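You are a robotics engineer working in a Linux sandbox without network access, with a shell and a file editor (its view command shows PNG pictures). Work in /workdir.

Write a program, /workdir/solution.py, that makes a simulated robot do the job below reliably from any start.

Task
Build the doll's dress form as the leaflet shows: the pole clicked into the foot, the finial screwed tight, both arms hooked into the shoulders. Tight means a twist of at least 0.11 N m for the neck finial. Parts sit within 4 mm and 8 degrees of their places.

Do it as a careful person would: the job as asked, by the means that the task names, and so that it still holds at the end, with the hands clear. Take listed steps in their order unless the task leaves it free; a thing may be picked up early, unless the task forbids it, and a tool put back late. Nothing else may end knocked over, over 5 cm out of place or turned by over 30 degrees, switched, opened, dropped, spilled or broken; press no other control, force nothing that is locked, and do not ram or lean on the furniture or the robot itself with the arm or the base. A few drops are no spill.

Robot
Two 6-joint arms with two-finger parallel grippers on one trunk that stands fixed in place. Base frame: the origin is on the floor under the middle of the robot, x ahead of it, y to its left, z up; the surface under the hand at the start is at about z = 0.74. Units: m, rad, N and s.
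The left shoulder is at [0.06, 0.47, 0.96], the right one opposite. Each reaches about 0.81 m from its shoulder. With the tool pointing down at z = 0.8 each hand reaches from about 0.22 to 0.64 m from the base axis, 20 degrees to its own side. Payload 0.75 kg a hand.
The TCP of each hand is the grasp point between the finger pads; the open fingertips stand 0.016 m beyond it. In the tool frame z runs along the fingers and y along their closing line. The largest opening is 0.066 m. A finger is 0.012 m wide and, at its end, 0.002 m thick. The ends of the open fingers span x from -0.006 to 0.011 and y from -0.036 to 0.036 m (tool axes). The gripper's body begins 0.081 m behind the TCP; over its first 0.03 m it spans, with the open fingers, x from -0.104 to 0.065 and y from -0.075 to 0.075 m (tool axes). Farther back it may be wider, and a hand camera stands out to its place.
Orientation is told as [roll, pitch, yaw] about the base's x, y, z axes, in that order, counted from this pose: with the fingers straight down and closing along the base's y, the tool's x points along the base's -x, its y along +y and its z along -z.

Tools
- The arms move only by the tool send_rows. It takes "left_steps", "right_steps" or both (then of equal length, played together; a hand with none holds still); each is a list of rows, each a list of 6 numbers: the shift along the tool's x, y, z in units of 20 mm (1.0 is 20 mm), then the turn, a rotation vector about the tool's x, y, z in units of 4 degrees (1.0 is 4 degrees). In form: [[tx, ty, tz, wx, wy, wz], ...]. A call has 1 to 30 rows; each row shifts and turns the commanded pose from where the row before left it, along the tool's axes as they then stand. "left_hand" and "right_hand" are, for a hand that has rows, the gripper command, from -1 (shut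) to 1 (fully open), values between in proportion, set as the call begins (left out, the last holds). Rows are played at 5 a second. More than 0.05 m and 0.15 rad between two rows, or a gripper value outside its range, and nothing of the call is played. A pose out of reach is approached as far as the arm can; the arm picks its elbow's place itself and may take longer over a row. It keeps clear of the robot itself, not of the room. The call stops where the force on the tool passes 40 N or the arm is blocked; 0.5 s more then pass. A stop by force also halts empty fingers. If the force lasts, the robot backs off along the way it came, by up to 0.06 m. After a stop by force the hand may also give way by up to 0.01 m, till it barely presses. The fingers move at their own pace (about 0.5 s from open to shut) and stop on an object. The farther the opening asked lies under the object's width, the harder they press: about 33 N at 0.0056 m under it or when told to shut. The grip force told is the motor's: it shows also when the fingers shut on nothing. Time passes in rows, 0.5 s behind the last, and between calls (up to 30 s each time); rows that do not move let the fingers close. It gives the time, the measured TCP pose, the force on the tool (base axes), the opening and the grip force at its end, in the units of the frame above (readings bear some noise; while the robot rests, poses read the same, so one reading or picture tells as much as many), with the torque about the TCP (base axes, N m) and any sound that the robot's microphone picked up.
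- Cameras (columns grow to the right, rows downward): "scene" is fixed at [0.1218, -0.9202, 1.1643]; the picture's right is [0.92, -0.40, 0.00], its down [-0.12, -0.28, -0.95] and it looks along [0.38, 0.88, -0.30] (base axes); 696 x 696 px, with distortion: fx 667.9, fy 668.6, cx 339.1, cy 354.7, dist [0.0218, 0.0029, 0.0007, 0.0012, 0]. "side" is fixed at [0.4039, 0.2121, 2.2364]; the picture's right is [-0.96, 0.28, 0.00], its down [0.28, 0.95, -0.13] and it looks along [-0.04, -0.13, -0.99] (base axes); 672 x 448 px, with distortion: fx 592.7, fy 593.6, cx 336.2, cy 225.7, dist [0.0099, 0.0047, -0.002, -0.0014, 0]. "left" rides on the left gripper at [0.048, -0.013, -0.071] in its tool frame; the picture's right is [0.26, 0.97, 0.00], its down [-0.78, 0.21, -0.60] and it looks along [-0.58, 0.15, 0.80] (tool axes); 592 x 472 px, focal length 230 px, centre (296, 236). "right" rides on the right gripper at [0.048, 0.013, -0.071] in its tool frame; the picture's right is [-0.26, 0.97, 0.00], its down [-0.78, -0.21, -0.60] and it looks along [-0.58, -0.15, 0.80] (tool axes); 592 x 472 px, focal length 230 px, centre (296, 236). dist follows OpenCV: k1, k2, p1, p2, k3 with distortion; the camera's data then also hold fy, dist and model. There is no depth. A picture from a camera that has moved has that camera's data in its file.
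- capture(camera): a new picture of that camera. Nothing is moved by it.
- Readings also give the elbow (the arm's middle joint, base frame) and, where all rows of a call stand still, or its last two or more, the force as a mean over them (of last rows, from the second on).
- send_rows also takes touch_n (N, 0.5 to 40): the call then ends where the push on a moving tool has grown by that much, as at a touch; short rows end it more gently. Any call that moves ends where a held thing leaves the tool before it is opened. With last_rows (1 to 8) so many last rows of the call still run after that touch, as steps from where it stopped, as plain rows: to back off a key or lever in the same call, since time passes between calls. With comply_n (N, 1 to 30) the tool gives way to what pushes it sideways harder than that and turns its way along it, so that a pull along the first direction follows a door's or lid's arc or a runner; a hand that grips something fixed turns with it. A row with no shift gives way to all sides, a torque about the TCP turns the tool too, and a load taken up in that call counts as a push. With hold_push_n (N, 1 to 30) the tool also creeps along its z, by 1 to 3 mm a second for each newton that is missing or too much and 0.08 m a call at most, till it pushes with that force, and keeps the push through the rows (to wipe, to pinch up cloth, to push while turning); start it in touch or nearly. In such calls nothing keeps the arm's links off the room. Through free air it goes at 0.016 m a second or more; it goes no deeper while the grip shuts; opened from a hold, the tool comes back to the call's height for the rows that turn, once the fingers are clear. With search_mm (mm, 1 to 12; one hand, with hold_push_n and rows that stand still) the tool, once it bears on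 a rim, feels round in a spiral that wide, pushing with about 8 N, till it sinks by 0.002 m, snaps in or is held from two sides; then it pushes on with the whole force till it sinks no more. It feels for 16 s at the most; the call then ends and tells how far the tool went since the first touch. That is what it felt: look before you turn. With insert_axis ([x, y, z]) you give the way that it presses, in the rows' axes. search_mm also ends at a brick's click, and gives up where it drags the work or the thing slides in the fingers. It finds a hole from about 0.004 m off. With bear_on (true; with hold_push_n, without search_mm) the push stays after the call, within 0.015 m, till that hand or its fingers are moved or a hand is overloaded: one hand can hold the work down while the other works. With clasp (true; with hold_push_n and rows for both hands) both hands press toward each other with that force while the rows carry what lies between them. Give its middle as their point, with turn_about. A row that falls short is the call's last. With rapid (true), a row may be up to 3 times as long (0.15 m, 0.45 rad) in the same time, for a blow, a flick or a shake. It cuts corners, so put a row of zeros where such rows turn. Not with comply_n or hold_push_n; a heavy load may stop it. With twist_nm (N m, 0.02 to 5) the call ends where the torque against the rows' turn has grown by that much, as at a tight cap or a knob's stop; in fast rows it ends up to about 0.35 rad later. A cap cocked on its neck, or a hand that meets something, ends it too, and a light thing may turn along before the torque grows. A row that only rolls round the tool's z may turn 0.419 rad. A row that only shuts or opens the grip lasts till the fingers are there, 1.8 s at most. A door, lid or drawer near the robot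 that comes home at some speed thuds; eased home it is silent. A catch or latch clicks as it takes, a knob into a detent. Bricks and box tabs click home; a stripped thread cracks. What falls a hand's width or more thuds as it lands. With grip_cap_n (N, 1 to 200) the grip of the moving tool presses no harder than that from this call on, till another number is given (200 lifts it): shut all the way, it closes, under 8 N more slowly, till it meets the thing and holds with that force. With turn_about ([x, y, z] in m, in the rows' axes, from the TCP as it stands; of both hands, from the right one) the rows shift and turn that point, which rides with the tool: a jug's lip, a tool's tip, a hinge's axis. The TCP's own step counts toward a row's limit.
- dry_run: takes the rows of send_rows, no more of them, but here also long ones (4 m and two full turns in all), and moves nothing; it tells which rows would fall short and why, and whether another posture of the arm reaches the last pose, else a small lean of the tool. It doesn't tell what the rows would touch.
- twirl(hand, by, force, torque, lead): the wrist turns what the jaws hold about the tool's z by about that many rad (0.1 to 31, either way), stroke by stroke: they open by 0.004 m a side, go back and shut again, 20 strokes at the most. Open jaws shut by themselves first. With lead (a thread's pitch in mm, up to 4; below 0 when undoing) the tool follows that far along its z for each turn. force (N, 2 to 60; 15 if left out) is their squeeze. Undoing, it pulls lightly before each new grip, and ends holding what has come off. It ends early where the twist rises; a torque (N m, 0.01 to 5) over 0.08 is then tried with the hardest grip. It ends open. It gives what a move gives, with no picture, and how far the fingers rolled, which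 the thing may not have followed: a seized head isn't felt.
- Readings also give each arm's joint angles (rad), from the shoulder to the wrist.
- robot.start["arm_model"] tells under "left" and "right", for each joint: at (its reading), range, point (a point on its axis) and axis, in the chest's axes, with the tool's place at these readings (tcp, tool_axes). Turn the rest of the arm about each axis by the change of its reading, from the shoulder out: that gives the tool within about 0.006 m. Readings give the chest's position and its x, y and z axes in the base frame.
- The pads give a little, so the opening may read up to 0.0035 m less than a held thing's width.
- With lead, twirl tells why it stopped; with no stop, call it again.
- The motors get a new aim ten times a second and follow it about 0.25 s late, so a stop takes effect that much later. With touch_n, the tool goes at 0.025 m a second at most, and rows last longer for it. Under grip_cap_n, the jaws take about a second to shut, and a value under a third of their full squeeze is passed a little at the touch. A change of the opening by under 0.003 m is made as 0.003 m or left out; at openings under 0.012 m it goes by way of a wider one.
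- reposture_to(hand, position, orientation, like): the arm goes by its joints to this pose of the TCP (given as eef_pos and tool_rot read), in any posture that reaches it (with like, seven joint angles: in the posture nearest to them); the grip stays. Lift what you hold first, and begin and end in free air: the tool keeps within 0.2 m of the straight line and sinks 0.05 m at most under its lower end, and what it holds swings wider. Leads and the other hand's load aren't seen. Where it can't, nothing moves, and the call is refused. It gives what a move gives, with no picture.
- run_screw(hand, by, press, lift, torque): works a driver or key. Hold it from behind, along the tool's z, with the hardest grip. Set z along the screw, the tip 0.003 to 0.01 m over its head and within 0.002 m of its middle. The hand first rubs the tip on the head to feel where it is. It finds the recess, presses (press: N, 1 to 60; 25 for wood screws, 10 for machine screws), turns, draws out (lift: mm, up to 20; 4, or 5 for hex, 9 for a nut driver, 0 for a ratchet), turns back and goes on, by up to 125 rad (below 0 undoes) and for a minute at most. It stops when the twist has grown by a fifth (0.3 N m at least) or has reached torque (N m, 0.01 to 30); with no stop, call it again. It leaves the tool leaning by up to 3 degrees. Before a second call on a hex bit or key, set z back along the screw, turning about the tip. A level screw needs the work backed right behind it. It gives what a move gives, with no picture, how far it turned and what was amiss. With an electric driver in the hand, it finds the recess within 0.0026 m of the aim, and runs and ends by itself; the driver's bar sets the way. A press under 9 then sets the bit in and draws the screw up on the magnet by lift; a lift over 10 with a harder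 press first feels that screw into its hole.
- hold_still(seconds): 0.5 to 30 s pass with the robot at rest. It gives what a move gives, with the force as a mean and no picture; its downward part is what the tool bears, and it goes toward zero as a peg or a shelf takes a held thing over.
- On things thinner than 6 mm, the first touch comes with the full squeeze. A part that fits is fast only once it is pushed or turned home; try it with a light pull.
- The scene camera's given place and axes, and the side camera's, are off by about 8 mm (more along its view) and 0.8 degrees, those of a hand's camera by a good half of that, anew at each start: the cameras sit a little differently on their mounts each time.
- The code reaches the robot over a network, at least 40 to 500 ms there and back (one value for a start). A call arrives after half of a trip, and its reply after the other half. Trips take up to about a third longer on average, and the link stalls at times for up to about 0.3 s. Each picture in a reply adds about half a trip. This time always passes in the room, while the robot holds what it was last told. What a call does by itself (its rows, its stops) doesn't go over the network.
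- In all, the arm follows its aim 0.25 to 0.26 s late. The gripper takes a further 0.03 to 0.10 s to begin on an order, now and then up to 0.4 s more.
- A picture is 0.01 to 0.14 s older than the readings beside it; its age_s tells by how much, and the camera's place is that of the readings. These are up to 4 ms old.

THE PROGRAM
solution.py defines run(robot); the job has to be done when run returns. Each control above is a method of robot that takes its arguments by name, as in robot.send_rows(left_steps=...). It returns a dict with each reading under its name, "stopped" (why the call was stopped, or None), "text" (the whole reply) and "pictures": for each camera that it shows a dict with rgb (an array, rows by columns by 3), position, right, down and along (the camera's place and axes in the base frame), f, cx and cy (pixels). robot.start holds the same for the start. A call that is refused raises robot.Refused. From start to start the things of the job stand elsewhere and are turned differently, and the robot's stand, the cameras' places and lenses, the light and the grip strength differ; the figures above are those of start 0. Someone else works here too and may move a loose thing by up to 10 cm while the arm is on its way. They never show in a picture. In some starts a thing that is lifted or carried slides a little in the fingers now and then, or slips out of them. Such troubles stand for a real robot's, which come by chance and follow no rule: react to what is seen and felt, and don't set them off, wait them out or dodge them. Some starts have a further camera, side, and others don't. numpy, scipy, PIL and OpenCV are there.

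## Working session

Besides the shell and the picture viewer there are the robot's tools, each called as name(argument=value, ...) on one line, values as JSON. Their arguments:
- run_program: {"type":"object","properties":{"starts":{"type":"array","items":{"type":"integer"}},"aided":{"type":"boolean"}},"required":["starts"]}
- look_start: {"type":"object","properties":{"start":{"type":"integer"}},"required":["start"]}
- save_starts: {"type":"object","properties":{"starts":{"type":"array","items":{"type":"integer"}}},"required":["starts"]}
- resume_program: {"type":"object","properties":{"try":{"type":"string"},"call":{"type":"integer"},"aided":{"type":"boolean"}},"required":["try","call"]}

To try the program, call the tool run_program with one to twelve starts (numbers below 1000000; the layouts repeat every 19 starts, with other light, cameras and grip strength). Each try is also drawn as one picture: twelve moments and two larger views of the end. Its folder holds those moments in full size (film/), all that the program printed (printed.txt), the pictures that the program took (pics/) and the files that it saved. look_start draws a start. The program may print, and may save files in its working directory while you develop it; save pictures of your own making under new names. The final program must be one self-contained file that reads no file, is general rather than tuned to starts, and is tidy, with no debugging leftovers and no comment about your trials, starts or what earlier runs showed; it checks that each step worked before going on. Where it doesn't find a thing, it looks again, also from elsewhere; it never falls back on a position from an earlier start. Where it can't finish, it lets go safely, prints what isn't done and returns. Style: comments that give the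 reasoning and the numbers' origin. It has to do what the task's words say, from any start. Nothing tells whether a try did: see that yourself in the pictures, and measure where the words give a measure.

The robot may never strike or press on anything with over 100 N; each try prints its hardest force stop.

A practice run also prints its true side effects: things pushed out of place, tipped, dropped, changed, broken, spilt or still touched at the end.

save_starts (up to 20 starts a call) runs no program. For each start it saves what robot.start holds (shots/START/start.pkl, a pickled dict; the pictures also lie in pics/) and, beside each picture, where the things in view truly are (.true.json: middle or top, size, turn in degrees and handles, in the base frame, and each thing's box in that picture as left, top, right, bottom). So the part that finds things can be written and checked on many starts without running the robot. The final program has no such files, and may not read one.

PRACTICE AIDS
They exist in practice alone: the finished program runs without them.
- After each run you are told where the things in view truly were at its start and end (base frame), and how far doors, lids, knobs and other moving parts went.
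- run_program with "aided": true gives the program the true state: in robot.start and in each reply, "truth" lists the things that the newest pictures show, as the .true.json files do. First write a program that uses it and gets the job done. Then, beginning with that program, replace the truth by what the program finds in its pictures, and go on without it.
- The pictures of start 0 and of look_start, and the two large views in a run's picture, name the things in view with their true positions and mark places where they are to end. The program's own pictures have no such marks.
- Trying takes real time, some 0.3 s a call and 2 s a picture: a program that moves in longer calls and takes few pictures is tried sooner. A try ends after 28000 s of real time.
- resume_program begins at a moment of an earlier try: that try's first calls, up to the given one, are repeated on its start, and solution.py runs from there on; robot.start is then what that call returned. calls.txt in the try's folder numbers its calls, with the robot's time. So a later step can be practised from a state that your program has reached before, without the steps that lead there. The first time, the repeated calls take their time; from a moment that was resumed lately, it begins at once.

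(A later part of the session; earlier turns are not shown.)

View /workdir/pics/v.png

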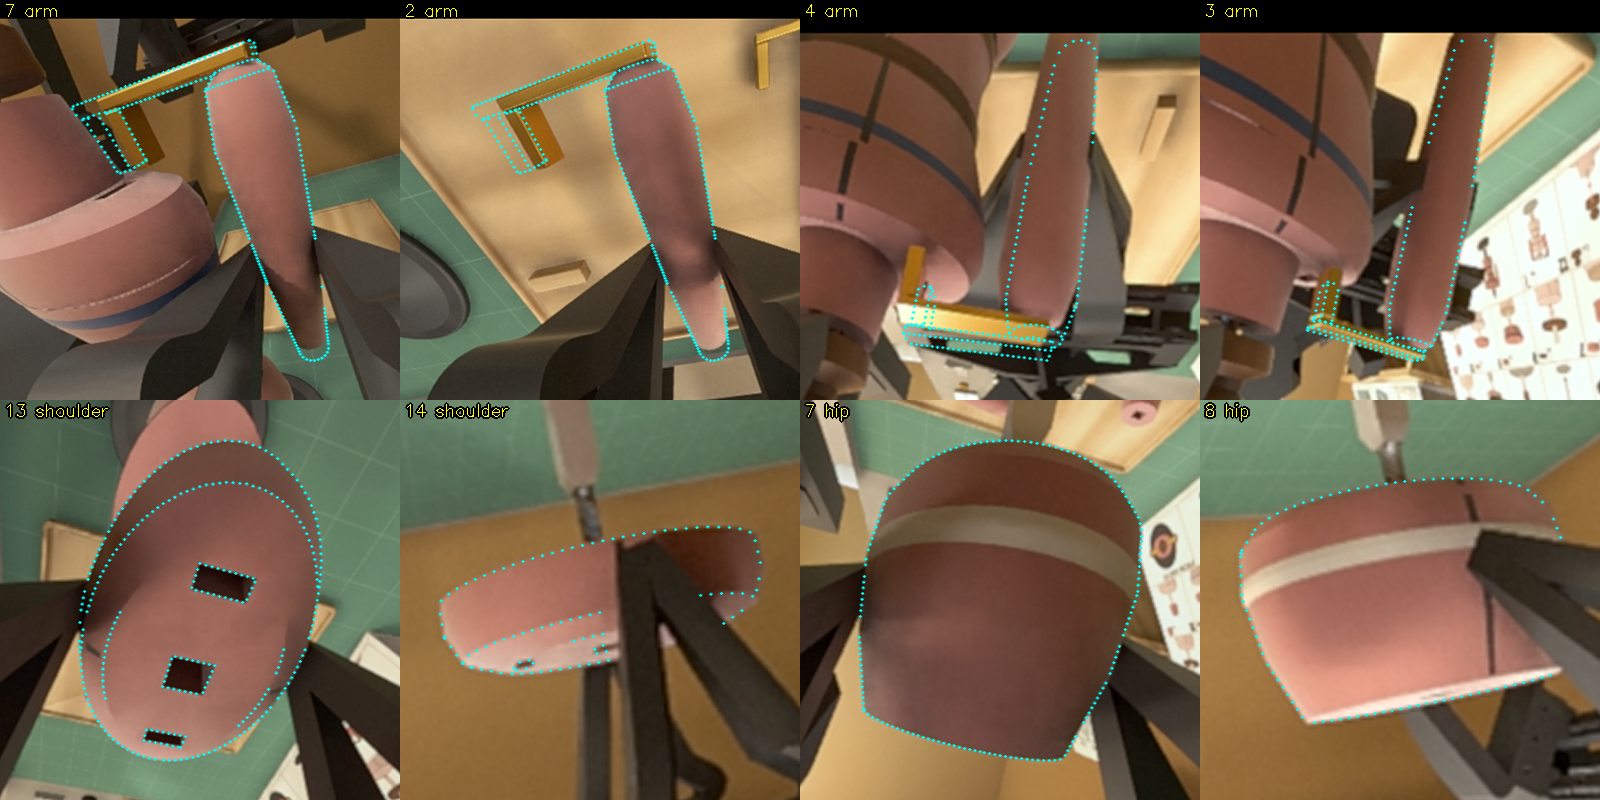

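```bash
cd /workdir/dev; wc -l src/*.py exp/*.py; cat src/a_head.py src/b_arm.py src/c_grid.py
```

```text
   87 src/a_head.py
  106 src/b_arm.py
  159 src/c_grid.py
  107 src/d_shape.py
   48 src/e_parts.py
  130 src/f_vision.py
  123 src/g_move.py
  113 src/h_room.py
   96 src/j_hand.py
   80 exp/dbg.py
   44 exp/e1.py
   21 exp/e2.py
   36 exp/e3.py
   23 exp/e4.py
   41 exp/e5.py
   18 exp/e6.py
   34 exp/e7.py
 1266 total
"""Build the doll's dress form as the leaflet shows."""
import functools
import itertools

import cv2
import numpy as np

TABLE = 0.74              # height of the bench, from the task's text
MM = 1e-3
DEG = np.pi / 180
X, Y, Z = np.eye(3)


class Stuck(Exception):
    """A step could not be done."""


class Lost(Exception):
    """A part is not where it was thought to be."""


# ---------------------------------------------------------------------------
# Poses are 4 x 4 matrices.

def unit(v):
    return v / np.maximum(np.linalg.norm(v, axis=-1, keepdims=True), 1e-12)


def norm(v):
    return float(np.linalg.norm(v))


def rot(vector):
    return cv2.Rodrigues(np.asarray(vector, float))[0]


def rotvec(R):
    return cv2.Rodrigues(np.ascontiguousarray(R[:3, :3]))[0].ravel()


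def pose(p=(0, 0, 0), R=np.eye(3)):
    T = np.eye(4)
    T[:3, :3], T[:3, 3] = R, p
    return T


def inv(T):
    return pose(-T[:3, :3].T @ T[:3, 3], T[:3, :3].T)


def apply(T, points):
    return np.asarray(points) @ T[:3, :3].T + T[:3, 3]


def moved(T, shift=(0, 0, 0), turn=(0, 0, 0)):
    """T shifted, and turned about its own origin, both in the outer frame's axes."""
    return pose(T[:3, 3] + shift, rot(turn) @ T[:3, :3])


def offset(T, goal):
    """The shift and the turn that `moved` needs to take T to the goal."""
    return np.r_[goal[:3, 3] - T[:3, 3], rotvec(goal[:3, :3] @ T[:3, :3].T)]


def turned_about(T, point, turn):
    R = rot(turn)
    return pose(point - R @ point, R) @ T


def wrap(angle, period=2 * np.pi):
    return (angle + period / 2) % period - period / 2


def heading(v):
    return float(np.arctan2(v[1], v[0]))


def level(azimuth):
    return np.array([np.cos(azimuth), np.sin(azimuth), 0.0])


DOWN = np.diag([-1.0, 1.0, -1.0])      # the tool's axes at roll = pitch = yaw = 0


def hand_pose(p, azimuth, tilt):
    """Fingers down, then tipped by `tilt` toward `azimuth`; the closing line stays level."""
    return pose(p, rot(azimuth * Z) @ rot(-tilt * Y) @ DOWN)


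# ---------------------------------------------------------------------------
# The arms

JOINTS = [0, 1, 3, 4, 5, 6]            # the third of the seven readings is always zero
LINK_TO_TOOL = np.array([[0, 0, 1.0], [0, 1, 0], [-1, 0, 0]])


class Arm:
    """Kinematics of one arm, and what is known of its state.

    `bias` (added to the joint readings) and `mount` (the camera on the tool) are
    found from the pictures, see Calibration.
    """

    FRICTION = np.array([2.5, 19, 9, 3, 4, 3]) * 1e-3    # how far (rad) a joint comes to rest behind its command

    def __init__(self, name, start):
        self.name = name
        self.side = 1 if name == "right" else -1      # the left arm is the right one's mirror image
        model = start["arm_model"][name]
        points = np.array(model["point"]) + np.round(start["chest position"], 3)
        tcp = np.array(model["tcp"]) + np.round(start["chest position"], 3)
        self.shoulder = points[1]
        upper = points[3] - points[1]
        self.lengths = norm(upper), norm(points[5] - points[3]), norm(tcp - points[5])
        self.crank = np.arccos(upper[2] / norm(upper)) - model["at"][1]
        self.limits = np.array(model["range"])[JOINTS]
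        self.read(start)
        self.q = np.array(model["at"])[JOINTS]
        self.command = self.fk(self.q)
        self.told_mount = inv(self.command) @ camera_pose(start["pictures"][name])
        self.mount = self.told_mount
        self.bias = np.zeros(6)
        self.friction = self.FRICTION.copy()          # both are learnt from where moves end
        self.droop = np.array([0, -4, -4, 0, 0, 0]) * 1e-3
        self.held = None
        self.mat_colour = None

    def frames(self, q):
        """The tool's pose, and a point on each joint's axis with that axis."""
        upper, fore, tool = self.lengths
        base = rot(self.side * q[0] * Z)
        forearm = base @ rot((q[1] + q[2] - np.pi / 2) * Y)
        rolled = forearm @ rot(self.side * q[3] * X)
        hand = rolled @ rot(q[4] * Y) @ rot(self.side * q[5] * X)
        elbow = self.shoulder + upper * base @ [np.sin(q[1] + self.crank), 0, np.cos(q[1] + self.crank)]
        wrist = elbow + fore * forearm[:, 0]
        points = np.array([self.shoulder, self.shoulder, elbow, wrist, wrist, wrist])
        axes = np.array([self.side * Z, base[:, 1], base[:, 1], self.side * forearm[:, 0],
                         rolled[:, 1], self.side * hand[:, 0]])
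        return pose(wrist + tool * hand[:, 0], hand @ LINK_TO_TOOL), points, axes

    def fk(self, q):
        return self.frames(q)[0]

    def jacobian(self, q, point=(0, 0, 0)):
        """How a point of the tool (tool axes) shifts, and the tool turns, with the joints."""
        T, points, axes = self.frames(q)
        return np.r_[np.cross(axes, apply(T, point) - points).T, axes.T]

    def ik(self, T):
        """Joint angles with the elbow up and the wrist bent down, or None if out of reach."""
        upper, fore, tool = self.lengths
        v = T[:3, 3] - tool * T[:3, 2] - self.shoulder
        r = norm(v)
        if not 0.1 < r < upper + fore:
            return None
        lean = np.arccos(v[2] / r) - np.arccos((upper ** 2 + r ** 2 - fore ** 2) / (2 * upper * r))
        bend = np.arccos((r ** 2 - upper ** 2 - fore ** 2) / (2 * upper * fore))
        forearm = rot(heading(v) * Z) @ rot((lean + bend - np.pi / 2) * Y)
        W = forearm.T @ T[:3, :3] @ LINK_TO_TOOL.T
        return np.array([self.side * heading(v), lean - self.crank, bend + self.crank,
                         self.side * np.arctan2(W[1, 0], -W[2, 0]), np.arccos(np.clip(W[0, 0], -1, 1)),
                         self.side * np.arctan2(W[0, 1], W[0, 2])])

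    def ease(self, T):
        """How far (rad) the posture for T is from a joint's end, a stretched elbow or a straight wrist."""
        q = self.ik(T)
        if q is None:
            return -1.0
        ends = np.minimum(q - self.bias - self.limits[:, 0], self.limits[:, 1] - q + self.bias)
        return min(ends.min(), q[2] - self.crank - 0.2, q[4] - 0.15, 2.5 - abs(q[3]))

    def read(self, reply):
        """Take over a reply. The TCP's position is told finer than the joint angles, so it refines them."""
        q = np.array(reply[self.name + "_joint angles"])[JOINTS]
        J = self.jacobian(q)[:3]
        miss = np.array(reply[self.name + "_eef_pos"]) - self.fk(q)[:3, 3]
        self.q = q + J.T @ np.linalg.solve(J @ J.T + 0.01 * np.eye(3), miss)
        self.gap = reply[self.name + "_finger_gap"]
        self.force = np.array(reply[self.name + "_force"])

    @property
    def tool(self):
        """Where the tool truly is."""
        return self.fk(self.q + self.bias)

    def outward(self, point):
        return heading(point - self.shoulder)


def camera_pose(picture):
    U, _, V = np.linalg.svd(np.c_[picture["right"], picture["down"], picture["along"]])
    return pose(picture["position"], U @ V)


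# ---------------------------------------------------------------------------
# Self-calibration. The readings are off by millimetres and degrees, while the fits have
# 0.3 mm of play. The cutting mat's ruled squares give a hand camera's true pose.

SQUARE = 0.05             # the ruling's pitch, measured against the trays' known size


def mat_mask(rgb):
    r, g, b = cv2.GaussianBlur(rgb.astype(np.float32), (0, 0), 1.5).transpose(2, 0, 1)
    green = (g > 1.08 * r) & (g > 1.05 * b)
    if green.sum() < 500:
        return np.zeros(green.shape, np.uint8)
    green &= g > 0.42 * np.percentile(g[green], 75)      # the black fingers mirror the mat dimly
    return cv2.morphologyEx(green.astype(np.uint8), cv2.MORPH_CLOSE, np.ones((3, 3)))


def ruling_points(rgb):
    """Points on the crests of the mat's pale lines, and the lines' normals, in pixels."""
    mat = cv2.erode(mat_mask(rgb), np.ones((11, 11))) > 0
    if not mat.any():
        return np.zeros((0, 2)), np.zeros((0, 2))
    light = np.log(cv2.GaussianBlur(rgb.astype(np.float32) @ np.float32([.45, .4, .15]), (0, 0), 1.2) + 8)
    gx, gy, xx, yy, xy = (cv2.Sobel(light, -1, i, j) / (8 if i + j == 1 else 4)
                          for i, j in ((1, 0), (0, 1), (2, 0), (0, 2), (1, 1)))
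    curve = np.maximum(np.hypot((xx - yy) / 2, xy) - (xx + yy) / 2, 1e-6)
    angle = 0.5 * np.arctan2(-2 * xy, yy - xx)
    to_crest = (gx * np.cos(angle) + gy * np.sin(angle)) / curve
    grain = 1.48 * np.median(np.abs(xx[mat]))
    crest = mat & (np.abs(to_crest) < 0.6) & (curve > max(2.5 * grain, 0.003))
    crest[:3] = crest[-3:] = crest[:, :3] = crest[:, -3:] = False
    _, labels, stats, _ = cv2.connectedComponentsWithStats(crest.astype(np.uint8))
    crest &= stats[labels, cv2.CC_STAT_AREA] >= 8
    c, s, total = (cv2.GaussianBlur(crest * curve * w, (0, 0), 2.5)
                   for w in (np.cos(2 * angle), np.sin(2 * angle), 1))
    crest &= np.hypot(c, s) > 0.8 * total                # straight runs only, no crossings
    v, u = np.nonzero(crest)
    own, mean = angle[crest], 0.5 * np.arctan2(s, c)[crest]
    points = np.c_[u, v] + to_crest[crest][:, None] * np.c_[np.cos(own), np.sin(own)]
    return points, np.c_[np.cos(mean), np.sin(mean)]


def pose_over_mat(picture, guess, slack):
    """The camera's pose in the mat's frame (lines at whole squares, the mat at z = 0).

    Returns it with its information matrix, or None if too little ruling shows.
    `slack` is how far (rad) the guess's turn may be off.
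    """
    uv, n = ruling_points(picture["rgb"])
    p, R = guess[:3, 3], guess[:3, :3]
    rays = np.c_[(uv - (picture["cx"], picture["cy"])) / picture["f"], np.ones(len(uv))]
    steep = unit(rays) @ R[2] < -0.3
    rays, n = rays[steep], n[steep]
    if len(rays) < 150:
        return None
    # The turn: each bit of line spans a plane with the camera that must hold the x or the y axis.
    planes = unit(np.cross(rays, np.c_[-n[:, 1], n[:, 0], np.zeros(len(n))]))
    for scale in (0.12, 0.08, 0.05, 0.03, 0.03, 0.03):
        W = planes @ R.T
        k = (np.abs(W[:, 0]) < np.abs(W[:, 1])).astype(int)      # the coordinate that the line keeps
        along = np.eye(3)[1 - k]
        r, J = (W * along).sum(1), np.cross(W, along)
        w = 0.1 / (scale * (1 + (r / scale) ** 2)) ** 2
        R = rot(-np.linalg.solve((J.T * w) @ J + np.eye(3) / slack ** 2,
                                 (J.T * w) @ r + rotvec(R @ guess[:3, :3].T) / slack ** 2)) @ R
    rays, k = rays[np.abs(r) < 0.08], k[np.abs(r) < 0.08]
    if min(k.sum(), (1 - k).sum()) < 40:
        return None
    # The height at which the lines repeat with the right pitch; their phase gives x and y.
    i, D = np.arange(len(k)), rays @ R.T
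    heights = p[2] + np.arange(-0.4, 0.4, 0.02) * slack
    waves = unit(D)[:, 2] ** 2 * np.exp(-2j * np.pi * heights[:, None] * D[i, k] / D[:, 2] / SQUARE)
    waves = np.c_[waves[:, k == 0].sum(1), waves[:, k == 1].sum(1)]
    best = np.abs(waves).sum(1).argmax()
    xy = -np.angle(waves[best]) / (2 * np.pi) * SQUARE
    p = np.r_[p[:2] + wrap(xy - p[:2], SQUARE), heights[best]]
    # All six together, on the points' distance from their lines in pixels.
    for scale in (4, 3, 2, 1.5, 1, 0.7, 0.5, 0.5):
        D = rays @ R.T
        line = np.round((p[k] - p[2] * D[i, k] / D[:, 2]) / SQUARE) * SQUARE
        plane, by_shift = np.zeros((2, len(k), 3))
        plane[i, k], plane[:, 2] = -p[2], p[k] - line
        by_shift[i, k], by_shift[:, 2] = D[:, 2], -D[i, k]
        gain = picture["f"] / np.linalg.norm((plane @ R)[:, :2], axis=1)
        r, J = (plane * D).sum(1) * gain, np.c_[by_shift, np.cross(D, plane)] * gain[:, None]
        w = 1 / (1 + (r / scale) ** 2) ** 2
        info = (J.T * w) @ J + 10 * np.eye(6)
        step = -np.linalg.solve(info, (J.T * w) @ r)
        p, R = p + step[:3], rot(step[3:]) @ R
    # Neighbouring points err alike, so each counts as if good to 1 px though they scatter by 0.2.
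    return (pose(p, R), info) if np.mean(np.abs(r) < 1) > 0.85 else None


class Calibration:
    """Least squares for both arms' joint biases and camera mounts and for where the mat lies."""

    # Expected sizes: per arm six biases, the mount's shift and turn; then the mat's x, y and turn.
    SPREAD = np.r_[np.tile(np.r_[.008, .005, .005, .03, .02, .08, [.004] * 3, [.008] * 3], 2), 1, 1, .01]
    # What the model leaves unexplained in one picture.
    NOISE = np.diag(np.r_[[0.3 * MM] * 3, [1.2e-3] * 3] ** 2)

    def __init__(self, arms):
        self.arms = arms
        self.x = np.zeros(len(self.SPREAD))
        self.sights = []

    @property
    def mat(self):
        return pose((self.x[24], self.x[25], TABLE), rot(self.x[26] * Z))

    def count(self, arm):
        return sum(sight[0] is arm for sight in self.sights)

    def locate(self, arm, picture):
        """The true pose of the camera for a new picture, which also betters the calibration."""
        q = arm.ik(camera_pose(picture) @ inv(arm.told_mount))
        if q is not None and np.abs(q - arm.q).max() < 0.2:
            arm.q = q
        settled = self.count(arm) >= 5
        guess = arm.tool @ arm.mount
        found = pose_over_mat(picture, inv(self.mat) @ guess, 0.01 if settled else 0.07)
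        if found is None:
            return guess
        seen, cov = found[0], np.linalg.inv(found[1])
        miss = offset(guess, self.mat @ seen)
        if settled and (norm(miss[:3]) > 8 * MM or norm(miss[3:]) > 2 * DEG):
            return guess
        if not settled:
            # All squares look alike. The camera's turn and height, which don't hang on that,
            # first take out most of the arm's error; then the nearest square is the right one.
            self.solve(self.sights + [(arm, arm.q, seen, cov + np.diag([1, 1, 0, 0, 0, 0]))])
            place = (inv(self.mat) @ arm.tool @ arm.mount)[:2, 3]
            seen[:2, 3] = place + wrap(seen[:2, 3] - place, SQUARE)
        self.sights.append((arm, arm.q, seen, cov))
        self.solve(self.sights)
        guess = arm.tool @ arm.mount
        step = self.NOISE @ np.linalg.solve(self.NOISE + cov, offset(guess, self.mat @ seen))
        return moved(guess, step[:3], step[3:])

    def solve(self, sights):
        for _ in range(3 if len(sights) < 16 else 1):
            H, g = np.diag(self.SPREAD ** -2), -self.x / self.SPREAD ** 2
            for arm, q, seen, cov in sights:
                T, at = arm.fk(q + arm.bias), 12 * self.arms.index(arm)
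                camera = self.mat @ seen
                J = np.zeros((6, len(self.x)))
                J[:, at:at + 6] = arm.jacobian(q + arm.bias, arm.mount[:3, 3])
                J[:3, at + 6:at + 9] = J[3:, at + 9:at + 12] = T[:3, :3]
                J[0, 24] = J[1, 25] = J[5, 26] = -1
                J[:3, 26] = -np.cross(Z, camera[:3, 3] - self.mat[:3, 3])
                miss, W = offset(T @ arm.mount, camera), np.linalg.inv(self.NOISE + cov)
                if self.count(arm) > 6:                  # a picture taken under load counts less
                    W /= max(1, miss @ W @ miss / 12)
                H += J.T @ W @ J
                g += J.T @ W @ miss
            self.x += np.linalg.solve(H, g)
            for arm, x in zip(self.arms, self.x[:24].reshape(2, 12)):
                arm.bias, arm.mount = x[:6].copy(), moved(arm.told_mount, x[6:9], x[9:])
```

```bash
cd /workdir/dev; cat src/d_shape.py src/e_parts.py src/f_vision.py
```

```text
# ---------------------------------------------------------------------------
# Shapes. A solid is a convex body: 18 rows (nx, ny, nz, d) with n . p <= d inside.

def rings(*profile, sides=48, at=(0, 0, 0)):
    """Vertices [ring, corner] of a round or oval body from (z, radius) or (z, half x, half y), in mm."""
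    z, a, b = np.array([(ring[0], ring[1], ring[-1]) for ring in profile], float).T[..., None]
    angle = 2 * np.pi * (np.arange(sides) + 0.5) / sides
    grow = np.sqrt(2) if sides == 4 else 1
    return (np.stack([grow * a * np.cos(angle), grow * b * np.sin(angle), z + 0 * angle], -1) + at) * MM


def boxes(*profile):
    """Vertices of a square-cornered body from (z, x from, x to, y from, y to), in mm."""
    return np.array([[(x1, y1, z), (x0, y1, z), (x0, y0, z), (x1, y0, z)] for z, x0, x1, y0, y1 in profile]) * MM


def side_normals(V):
    W = np.roll(V, -1, 1)
    return unit(np.cross(W[1:] - V[:-1], V[1:] - W[:-1]))


def solids_of(V):
    V = V[:, ::max(1, V.shape[1] // 16)]
    N = side_normals(V)
    return np.array([np.r_[np.resize(np.c_[n, (n * low).sum(1)], (16, 4)), [[0, 0, -1, -low[0, 2]], [0, 0, 1, high[0, 2]]]]
                     for n, low, high in zip(N, V[:-1], V[1:])])


def carried(T, solids):
    n = solids[..., :3] @ T[:3, :3].T
    return np.concatenate([n, solids[..., 3:] + n @ T[:3, 3:]], -1)


def distance(solids, points):
    """A lower bound on each point's distance from the nearest solid; negative inside."""
    return (solids[..., :3] @ points.T - solids[..., 3:]).max(1).min(0)


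def hidden(solids, eye, points):
    """Which points the solids hide from the eye. They are shrunk a little, so none hides its own outline."""
    start = solids[..., :3] @ points.T - solids[..., 3:] + 0.3 * MM
    change = solids[..., :3] @ eye[:, None] - solids[..., 3:] + 0.3 * MM - start
    crossing = -start / np.where(np.abs(change) < 1e-12, 1e-12, change)
    enter, leave = np.where(change < 0, crossing, 0).max(1), np.where(change >= 0, crossing, 1).min(1)
    return (np.minimum(leave, 1) > np.maximum(enter, 0)).any(0)


class Shape:
    """Edges (two ends, two face normals), solids and surface points of a rigid thing."""

    def __init__(self, bodies=(), holes=(), parts=()):
        edges, solids, points = [], [], []
        for V in bodies:
            W, N = np.roll(V, -1, 1), side_normals(V)
            cap = np.tile(Z, (1, V.shape[1], 1))
            faces = np.concatenate([-cap, N, cap])
            edges += [np.stack([V, W, faces[:-1], faces[1:]], 2), np.stack([V[:-1], V[1:], np.roll(N, 1, 1), N], 2)]
            solids.append(solids_of(V))
            for low, high in zip(V[:-1], V[1:]):
                points += list(np.linspace(low, high, 2 + int(abs(high - low)[0, 2] / (12 * MM)))[:, ::max(1, len(low) // 16)])
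        for V in holes:                                  # outlines on a top face; the normals make them sharp
            edges.append(np.stack([V, np.roll(V, -1, 1), Z + 0 * V, 0.5 * Z + 0 * V], 2))
        for shape, T in parts:
            edges.append(np.concatenate([apply(T, shape.edges[:, :2]), shape.edges[:, 2:] @ T[:3, :3].T], 1))
            solids.append(carried(T, shape.solids))
            points.append(apply(T, shape.points))
        self.edges = np.concatenate([e.reshape(-1, 4, 3) for e in edges])
        self.solids, self.points = np.concatenate(solids), np.concatenate(points)
        self.sharp = (self.edges[:, 2] * self.edges[:, 3]).sum(1) < 0.85

    def outline(self, eye, step, limit=300):
        """Points that show as edges from the eye, about `step` rad apart, and the edges' directions."""
        A, B, one, two = self.edges.transpose(1, 0, 2)
        sight = eye - (A + B) / 2
        one, two = (one * unit(sight)).sum(1), (two * unit(sight)).sum(1)
        shown = ((one > 0) != (two > 0)) | (self.sharp & (np.minimum(one, two) > 0.08))
        A, along, sight = A[shown], (B - A)[shown], sight[shown]
        span = np.linalg.norm(np.cross(along, sight), axis=1) / (sight ** 2).sum(1)
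        ends = np.r_[0, np.cumsum(span)]
        step = max(step, ends[-1] / limit)
        at = np.arange(step / 2, ends[-1], step)
        k = np.searchsorted(ends, at) - 1
        points = A[k] + along[k] * ((at - ends[k]) / span[k])[:, None]
        seen = ~hidden(self.solids, eye, points)
        return points[seen], unit(along[k][seen])


# The gripper in the tool frame: the task's figures, filled in from pictures of one hand taken by the other.
FINGER = boxes((-81, -17, 19, 7, 28), (-46, -23, 26.5, 4, 29), (-40, -19, 23, 3, 24), (16.5, -4, 5.5, 0, 2.5))
HAND = [boxes((-112, -23, 25, -75, 75), (-81, -23, 25, -75, 75)),            # the fingers' rail
        boxes((-230, -28, 28, -32, 32), (-112, -28, 28, -32, 32)),           # the wrist
        boxes((-140, -112, -23, -34, 34), (-108, -118, -23, -34, 34), (-81, -104, -23, -34, 34)),   # a bracket
        boxes((-100, 25, 65, -28, 28), (-66, 38, 62, -28, 28))]              # the camera
MIRROR = np.diag([1.0, -1, 1, 1])


def finger_poses(gap):
    return pose(gap / 2 * Y), MIRROR @ pose(gap / 2 * Y)


@functools.lru_cache(256)
def hand_shape(gap_mm, tips=True):
    """Its first six solids are the fingers. Without `tips` they lack the 25 mm that must come close to things."""
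    finger = Shape([FINGER if tips else np.r_[FINGER[:-1], [FINGER[-1] + 0.45 * (FINGER[-2] - FINGER[-1])]]])
    return Shape(parts=[(finger, T) for T in finger_poses(gap_mm * MM)] + [(Shape(HAND), np.eye(4))])


# ---------------------------------------------------------------------------
# The kit. Sizes (mm) were measured in close pictures. Each part's z runs up the finished
# form from the middle of its underside, and its x along its longer width.

def square(z, x=0, half=(5.2, 5.2)):
    return rings((z, *half), sides=4, at=(x, 0, 0))


class Part:
    def __init__(self, name, colour, shape, period, grip_height, width, sides):
        self.name, self.colour, self.shape = name, colour, shape
        self.turns = [pose(R=rot(a * DEG * Z)) for a in range(0, 360, period)]      # which leave it the same
        self.grip_point, self.width = grip_height * MM * Z, width * MM
        self.sides = sides                               # the azimuths (degrees) from which a hand may take it
        self.height = shape.points[:, 2].max()
        self.pose = None                                 # where it lies, or its pose in the hand that holds it


def kit():
    def block(name, colour, period, grip_height, *profile, slots=()):
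        top = profile[-1][0]
        holes = [square(top)] + [square(top, x, (2.75, 5.75)) for x in slots]
        width = 2 * np.interp(grip_height, [ring[0] for ring in profile], [ring[-1] for ring in profile])
        sides = range(0, 360, 180 if period == 180 else 15)      # ovals fit the jaws only crosswise
        return Part(name, colour, Shape([rings(*profile)], holes), period, grip_height, width, sides)

    ball = [(22.3 - 10.7 * np.cos(a), 10.7 * np.sin(a)) for a in np.linspace(0.5, 3.05, 9)]
    finial = Shape([rings((0, 16), (8.6, 16), (13.7, 6)), rings(*ball, sides=16)])
    pole = Shape([rings((0, 3.6), (3.5, 5), (240, 5), (244, 3.2), sides=4), rings((19, 11.8), (23, 11.8)),
                  rings((244, 2.8), (257.5, 2.8), sides=16)])
    arm = Shape([rings((0, 2.5), (2.5, 6), (7, 7.8), (50, 10), (97, 11.5), (106, 10), (112, 5), sides=32),
                 boxes((112, -4, 37.5, -5, 5), (115, -4, 37.5, -5, 5)),
                 boxes((99, 33.5, 37.5, -5, 5), (112, 33.5, 37.5, -5, 5))])
    return [block("foot", "iron", 90, 22, (0, 61.8), (6.9, 61.8), (10.6, 50), (20, 21.9), (27.8, 17.1)),
            Part("pole", "chrome", pole, 90, 120, 10, (0, 90, 180, 270)),
            block("sleeve", "brown", 90, 36, (0, 11.9), (3.8, 14.2), (46.2, 14.2), (50, 11.9)),
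            block("hip", "pink", 180, 25, (0, 42.8, 24.2), (18.3, 45.8, 28.8), (27.5, 43.9, 27.9), (46, 36.9, 23.3)),
            block("lower disc", "brown", 180, 4, (0, 36.4, 22.9), (8.9, 36.4, 22.9)),
            block("waist", "pink", 180, 18, (0, 36, 22.7), (28, 36, 22.7)),
            block("upper disc", "brown", 180, 4, (0, 36.4, 22.9), (8.9, 36.4, 22.9)),
            block("chest", "pink", 180, 27, (0, 37.2, 23.3), (31, 46.3, 29.3), (36, 46, 29.1)),
            block("shoulder", "pink", 180, 10, (0, 46.2, 29), (8, 46.4, 29.3), (20, 42.2, 25.2), slots=(-26, 26)),
            block("neck", "pink", 90, 12, (0, 19), (24, 16)),
            Part("finial", "brown", finial, 15, 4, 32, range(0, 360, 15)),
            Part("first arm", "pink", arm, 360, 52, 20, (90, 270)),
            Part("second arm", "pink", arm, 360, 52, 20, (90, 270))]


# ---------------------------------------------------------------------------
# Seeing things

# Colours as log(R/G), log(G/B) and log(G), each less the mat's, which takes out the light and the camera's cast.
COLOURS = {"mat": (0, 0, 0), "tray": (.54, .17, .22), "pink": (.75, -.11, -.1), "brown": (.76, .24, -.55),
           "iron": (.37, -.18, -.65), "chrome": (.31, -.18, .5), "brass": (.6, .9, 0), "black": (.35, -.05, -1.6)}


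def log_colour(rgb):
    r, g, b = np.moveaxis(np.log(rgb + 4), -1, 0)
    return np.stack([r - g, g - b, g], -1)


def sample(image, uv):
    uv = uv.astype(np.float32)
    return cv2.remap(image, uv[..., 0], uv[..., 1], cv2.INTER_LINEAR, borderMode=cv2.BORDER_REPLICATE)


class View:
    """A hand camera's picture with its true pose, and where both hands were."""

    def __init__(self, picture, camera, owner, arms):
        self.camera, self.f, self.centre = camera, picture["f"], np.array([picture["cx"], picture["cy"]])
        self.rgb = cv2.GaussianBlur(picture["rgb"].astype(np.float32), (0, 0), 0.7)
        mat = mat_mask(picture["rgb"]) > 0
        if mat.mean() > 0.1 or owner.mat_colour is None:
            owner.mat_colour = np.median(log_colour(self.rgb[mat][::20]), 0) if mat.any() else np.zeros(3)
        self.mat_colour = owner.mat_colour
        self.tools = {arm: arm.tool for arm in arms}
        self.tools[owner] = camera @ inv(owner.mount)
        self.solids = np.concatenate([carried(self.tools[arm], hand_shape(round(arm.gap / MM)).solids[
            :6 if arm is owner else None]) for arm in arms])
        fingers = np.zeros(mat.shape, np.uint8)
        for T in finger_poses(owner.gap):
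            uv = self.project(apply(self.tools[owner] @ T, FINGER))
            for i in range(len(uv) - 1):
                cv2.fillConvexPoly(fingers, cv2.convexHull(uv[i:i + 2].reshape(-1, 2).astype(np.int32)), 1)
        fingers[[0, -1]] = fingers[:, [0, -1]] = 1
        self.margin = cv2.distanceTransform(1 - fingers, cv2.DIST_L2, 3)     # pixels to a finger or the border

    def project(self, points):
        c = apply(inv(self.camera), points)
        return self.centre + self.f * c[..., :2] / np.maximum(c[..., 2:], 2 * MM)

    def likeness(self, rgb, colour):
        """How likely (0 to 1) each of these pixels is of the named colour rather than one of the others."""
        away = (log_colour(rgb) - self.mat_colour)[..., None, :] - np.array(list(COLOURS.values()))
        odds = (1 + ((away / (0.07, 0.1, 0.35)) ** 2).sum(-1) / 4) ** -3
        return odds[..., list(COLOURS).index(colour)] / (odds.sum(-1) + 2e-3)

    def contrast(self, uv, normal, reach):
        """Edge strength across each point's edge, at half-pixel steps from -reach to reach."""
        across = np.arange(-reach - 0.5, reach + 0.6, 0.5)[:, None] * normal[:, None]
        strips = [sample(self.rgb, (uv + k * normal @ [[0, 1], [-1, 0]])[:, None] + across) for k in (-1.5, 0, 1.5)]
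        mean = sum(strips) / 3
        step = np.linalg.norm(mean[:, 2:] - mean[:, :-2], axis=-1)
        slant = np.linalg.norm(strips[2] - strips[0], axis=-1)[:, 1:-1] / 3
        return step, np.maximum(step - slant, 0) / (0.02 * mean[:, 1:-1].mean(-1) + 2)


def edge_points(shape, T, view, solids, pivot):
    """The shape's visible edge points in a view, their normals, and how each moves along its normal with T."""
    eye = apply(inv(T), view.camera[:3, 3])
    points, along = shape.outline(eye, 3 / view.f)
    uv = view.project(apply(T, points))
    margin = sample(view.margin, uv[None])[0] if len(uv) else np.zeros(0)
    keep = (uv > 3).all(1) & (uv < np.array(view.rgb.shape[1::-1]) - 4).all(1) & ((margin > 3) | (margin == 0))
    keep[keep] = ~hidden(np.r_[view.solids, solids], view.camera[:3, 3], apply(T, points[keep]))
    points, along, uv = points[keep], along[keep], uv[keep]
    R = (inv(view.camera) @ T)[:3, :3]
    plane = np.cross(points - eye, along)                # through the eye and the edge
    plane /= np.linalg.norm((plane @ R.T)[:, :2], axis=1, keepdims=True) + 1e-12
    gain = view.f / ((points - eye) @ R[2])
    return uv, (plane @ R.T)[:, :2], np.c_[plane, np.cross(points - pivot, plane)] * gain[:, None]


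def nudged(T, step, pivot):
    return T @ moved(pose(pivot), step[:3], step[3:]) @ pose(-pivot)


NO_SOLIDS = np.zeros((0, 18, 4))


def fit(shape, T, views, spread, pivot=np.zeros(3), held_by=None, solids=NO_SOLIDS):
    """The pose near T that lays the shape's edges on the pictures', and the share of them that is borne out.

    `spread` is how far T may be off: shifts along and turns about the shape's own axes at `pivot`.
    With `held_by`, T is in that hand's tool frame. `solids` may stand in the way.
    """
    spread, start, total = np.array(spread, float), T, np.zeros(6)
    random = np.random.default_rng(0)
    for stage in ("wide", "wide", 2, 1.5, 1.5):
        found = [(view, *edge_points(shape, view.tools[held_by] @ T if held_by else T, view, solids, pivot))
                 for view in views]
        found = [f for f in found if len(f[1])]
        if sum(len(f[1]) for f in found) < 15:
            return start, 0.0
        J = np.concatenate([f[3] for f in found]) * spread           # pixels per standard deviation
        rows, z = np.arange(len(J)), total / spread
        width = 1 if T is start else 0.3
        reach = stage if stage != "wide" else int(np.clip(3 * width * np.linalg.norm(J, axis=1).mean(), 3, 40))
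        step, strength = map(np.concatenate, zip(*(view.contrast(uv, n, reach) for view, uv, n, _ in found)))
        strength = (strength ** 2 / (strength ** 2 + 4)).astype(np.float32)
        if stage == "wide":
            # Try many poses at once and close in on the best, so that no single wrong edge can catch the fit.
            crest = strength * (step >= cv2.dilate(step, np.ones((1, 5))))
            crest = cv2.distanceTransform((crest < 0.3).astype(np.uint8).reshape(1, -1), cv2.DIST_L1, 3).reshape(step.shape) / 2
            mean, cov = np.zeros(6), np.eye(6) * (1.3 * width) ** 2
            for soft in np.geomspace(max(reach / 8, 1), 0.8, 5):
                tries = mean + np.r_[np.zeros((1, 6)), random.standard_normal((500, 6))] @ np.linalg.cholesky(cov).T
                at = np.clip(np.rint(2 * (tries @ J.T + reach)), 0, 4 * reach).astype(int)
                score = (1 / (1 + (crest / soft) ** 2))[rows, at].mean(1) - 0.004 * ((z + tries) ** 2).sum(1)
                best = tries[np.argsort(-score)[:25]]
                mean, cov = (best[0] + best.mean(0)) / 2, 1.3 * np.cov(best.T) + 1e-6 * np.eye(6)
            change = best[0]
        else:
            at = np.arange(-reach, reach + 0.1, 0.5)
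            peak = (step[:, 1:-1] >= step[:, 2:]) & (step[:, 1:-1] > step[:, :-2])
            k = (peak * step[:, 1:-1] * np.exp(-(at[1:-1] / reach) ** 2)).argmax(1) + 1
            a, b, c = step[rows, k - 1], step[rows, k], step[rows, k + 1]
            miss = at[k] + 0.25 * (a - c) / np.minimum(a - 2 * b + c, -1e-6) * peak[rows, k - 1]
            sure, change = strength[rows, k] * peak[rows, k - 1], np.zeros(6)
            for _ in range(4):
                w = sure / (1 + ((miss - J @ change) / 0.7) ** 2)
                change = np.linalg.solve((J.T * w) @ J + 2 * np.eye(6), (J.T * w) @ miss - 2 * z)
        total += change * spread
        T = nudged(start, total, pivot)
    return T, float(np.mean((sure > 0.25) & (np.abs(miss - J @ change) < 1)))
```

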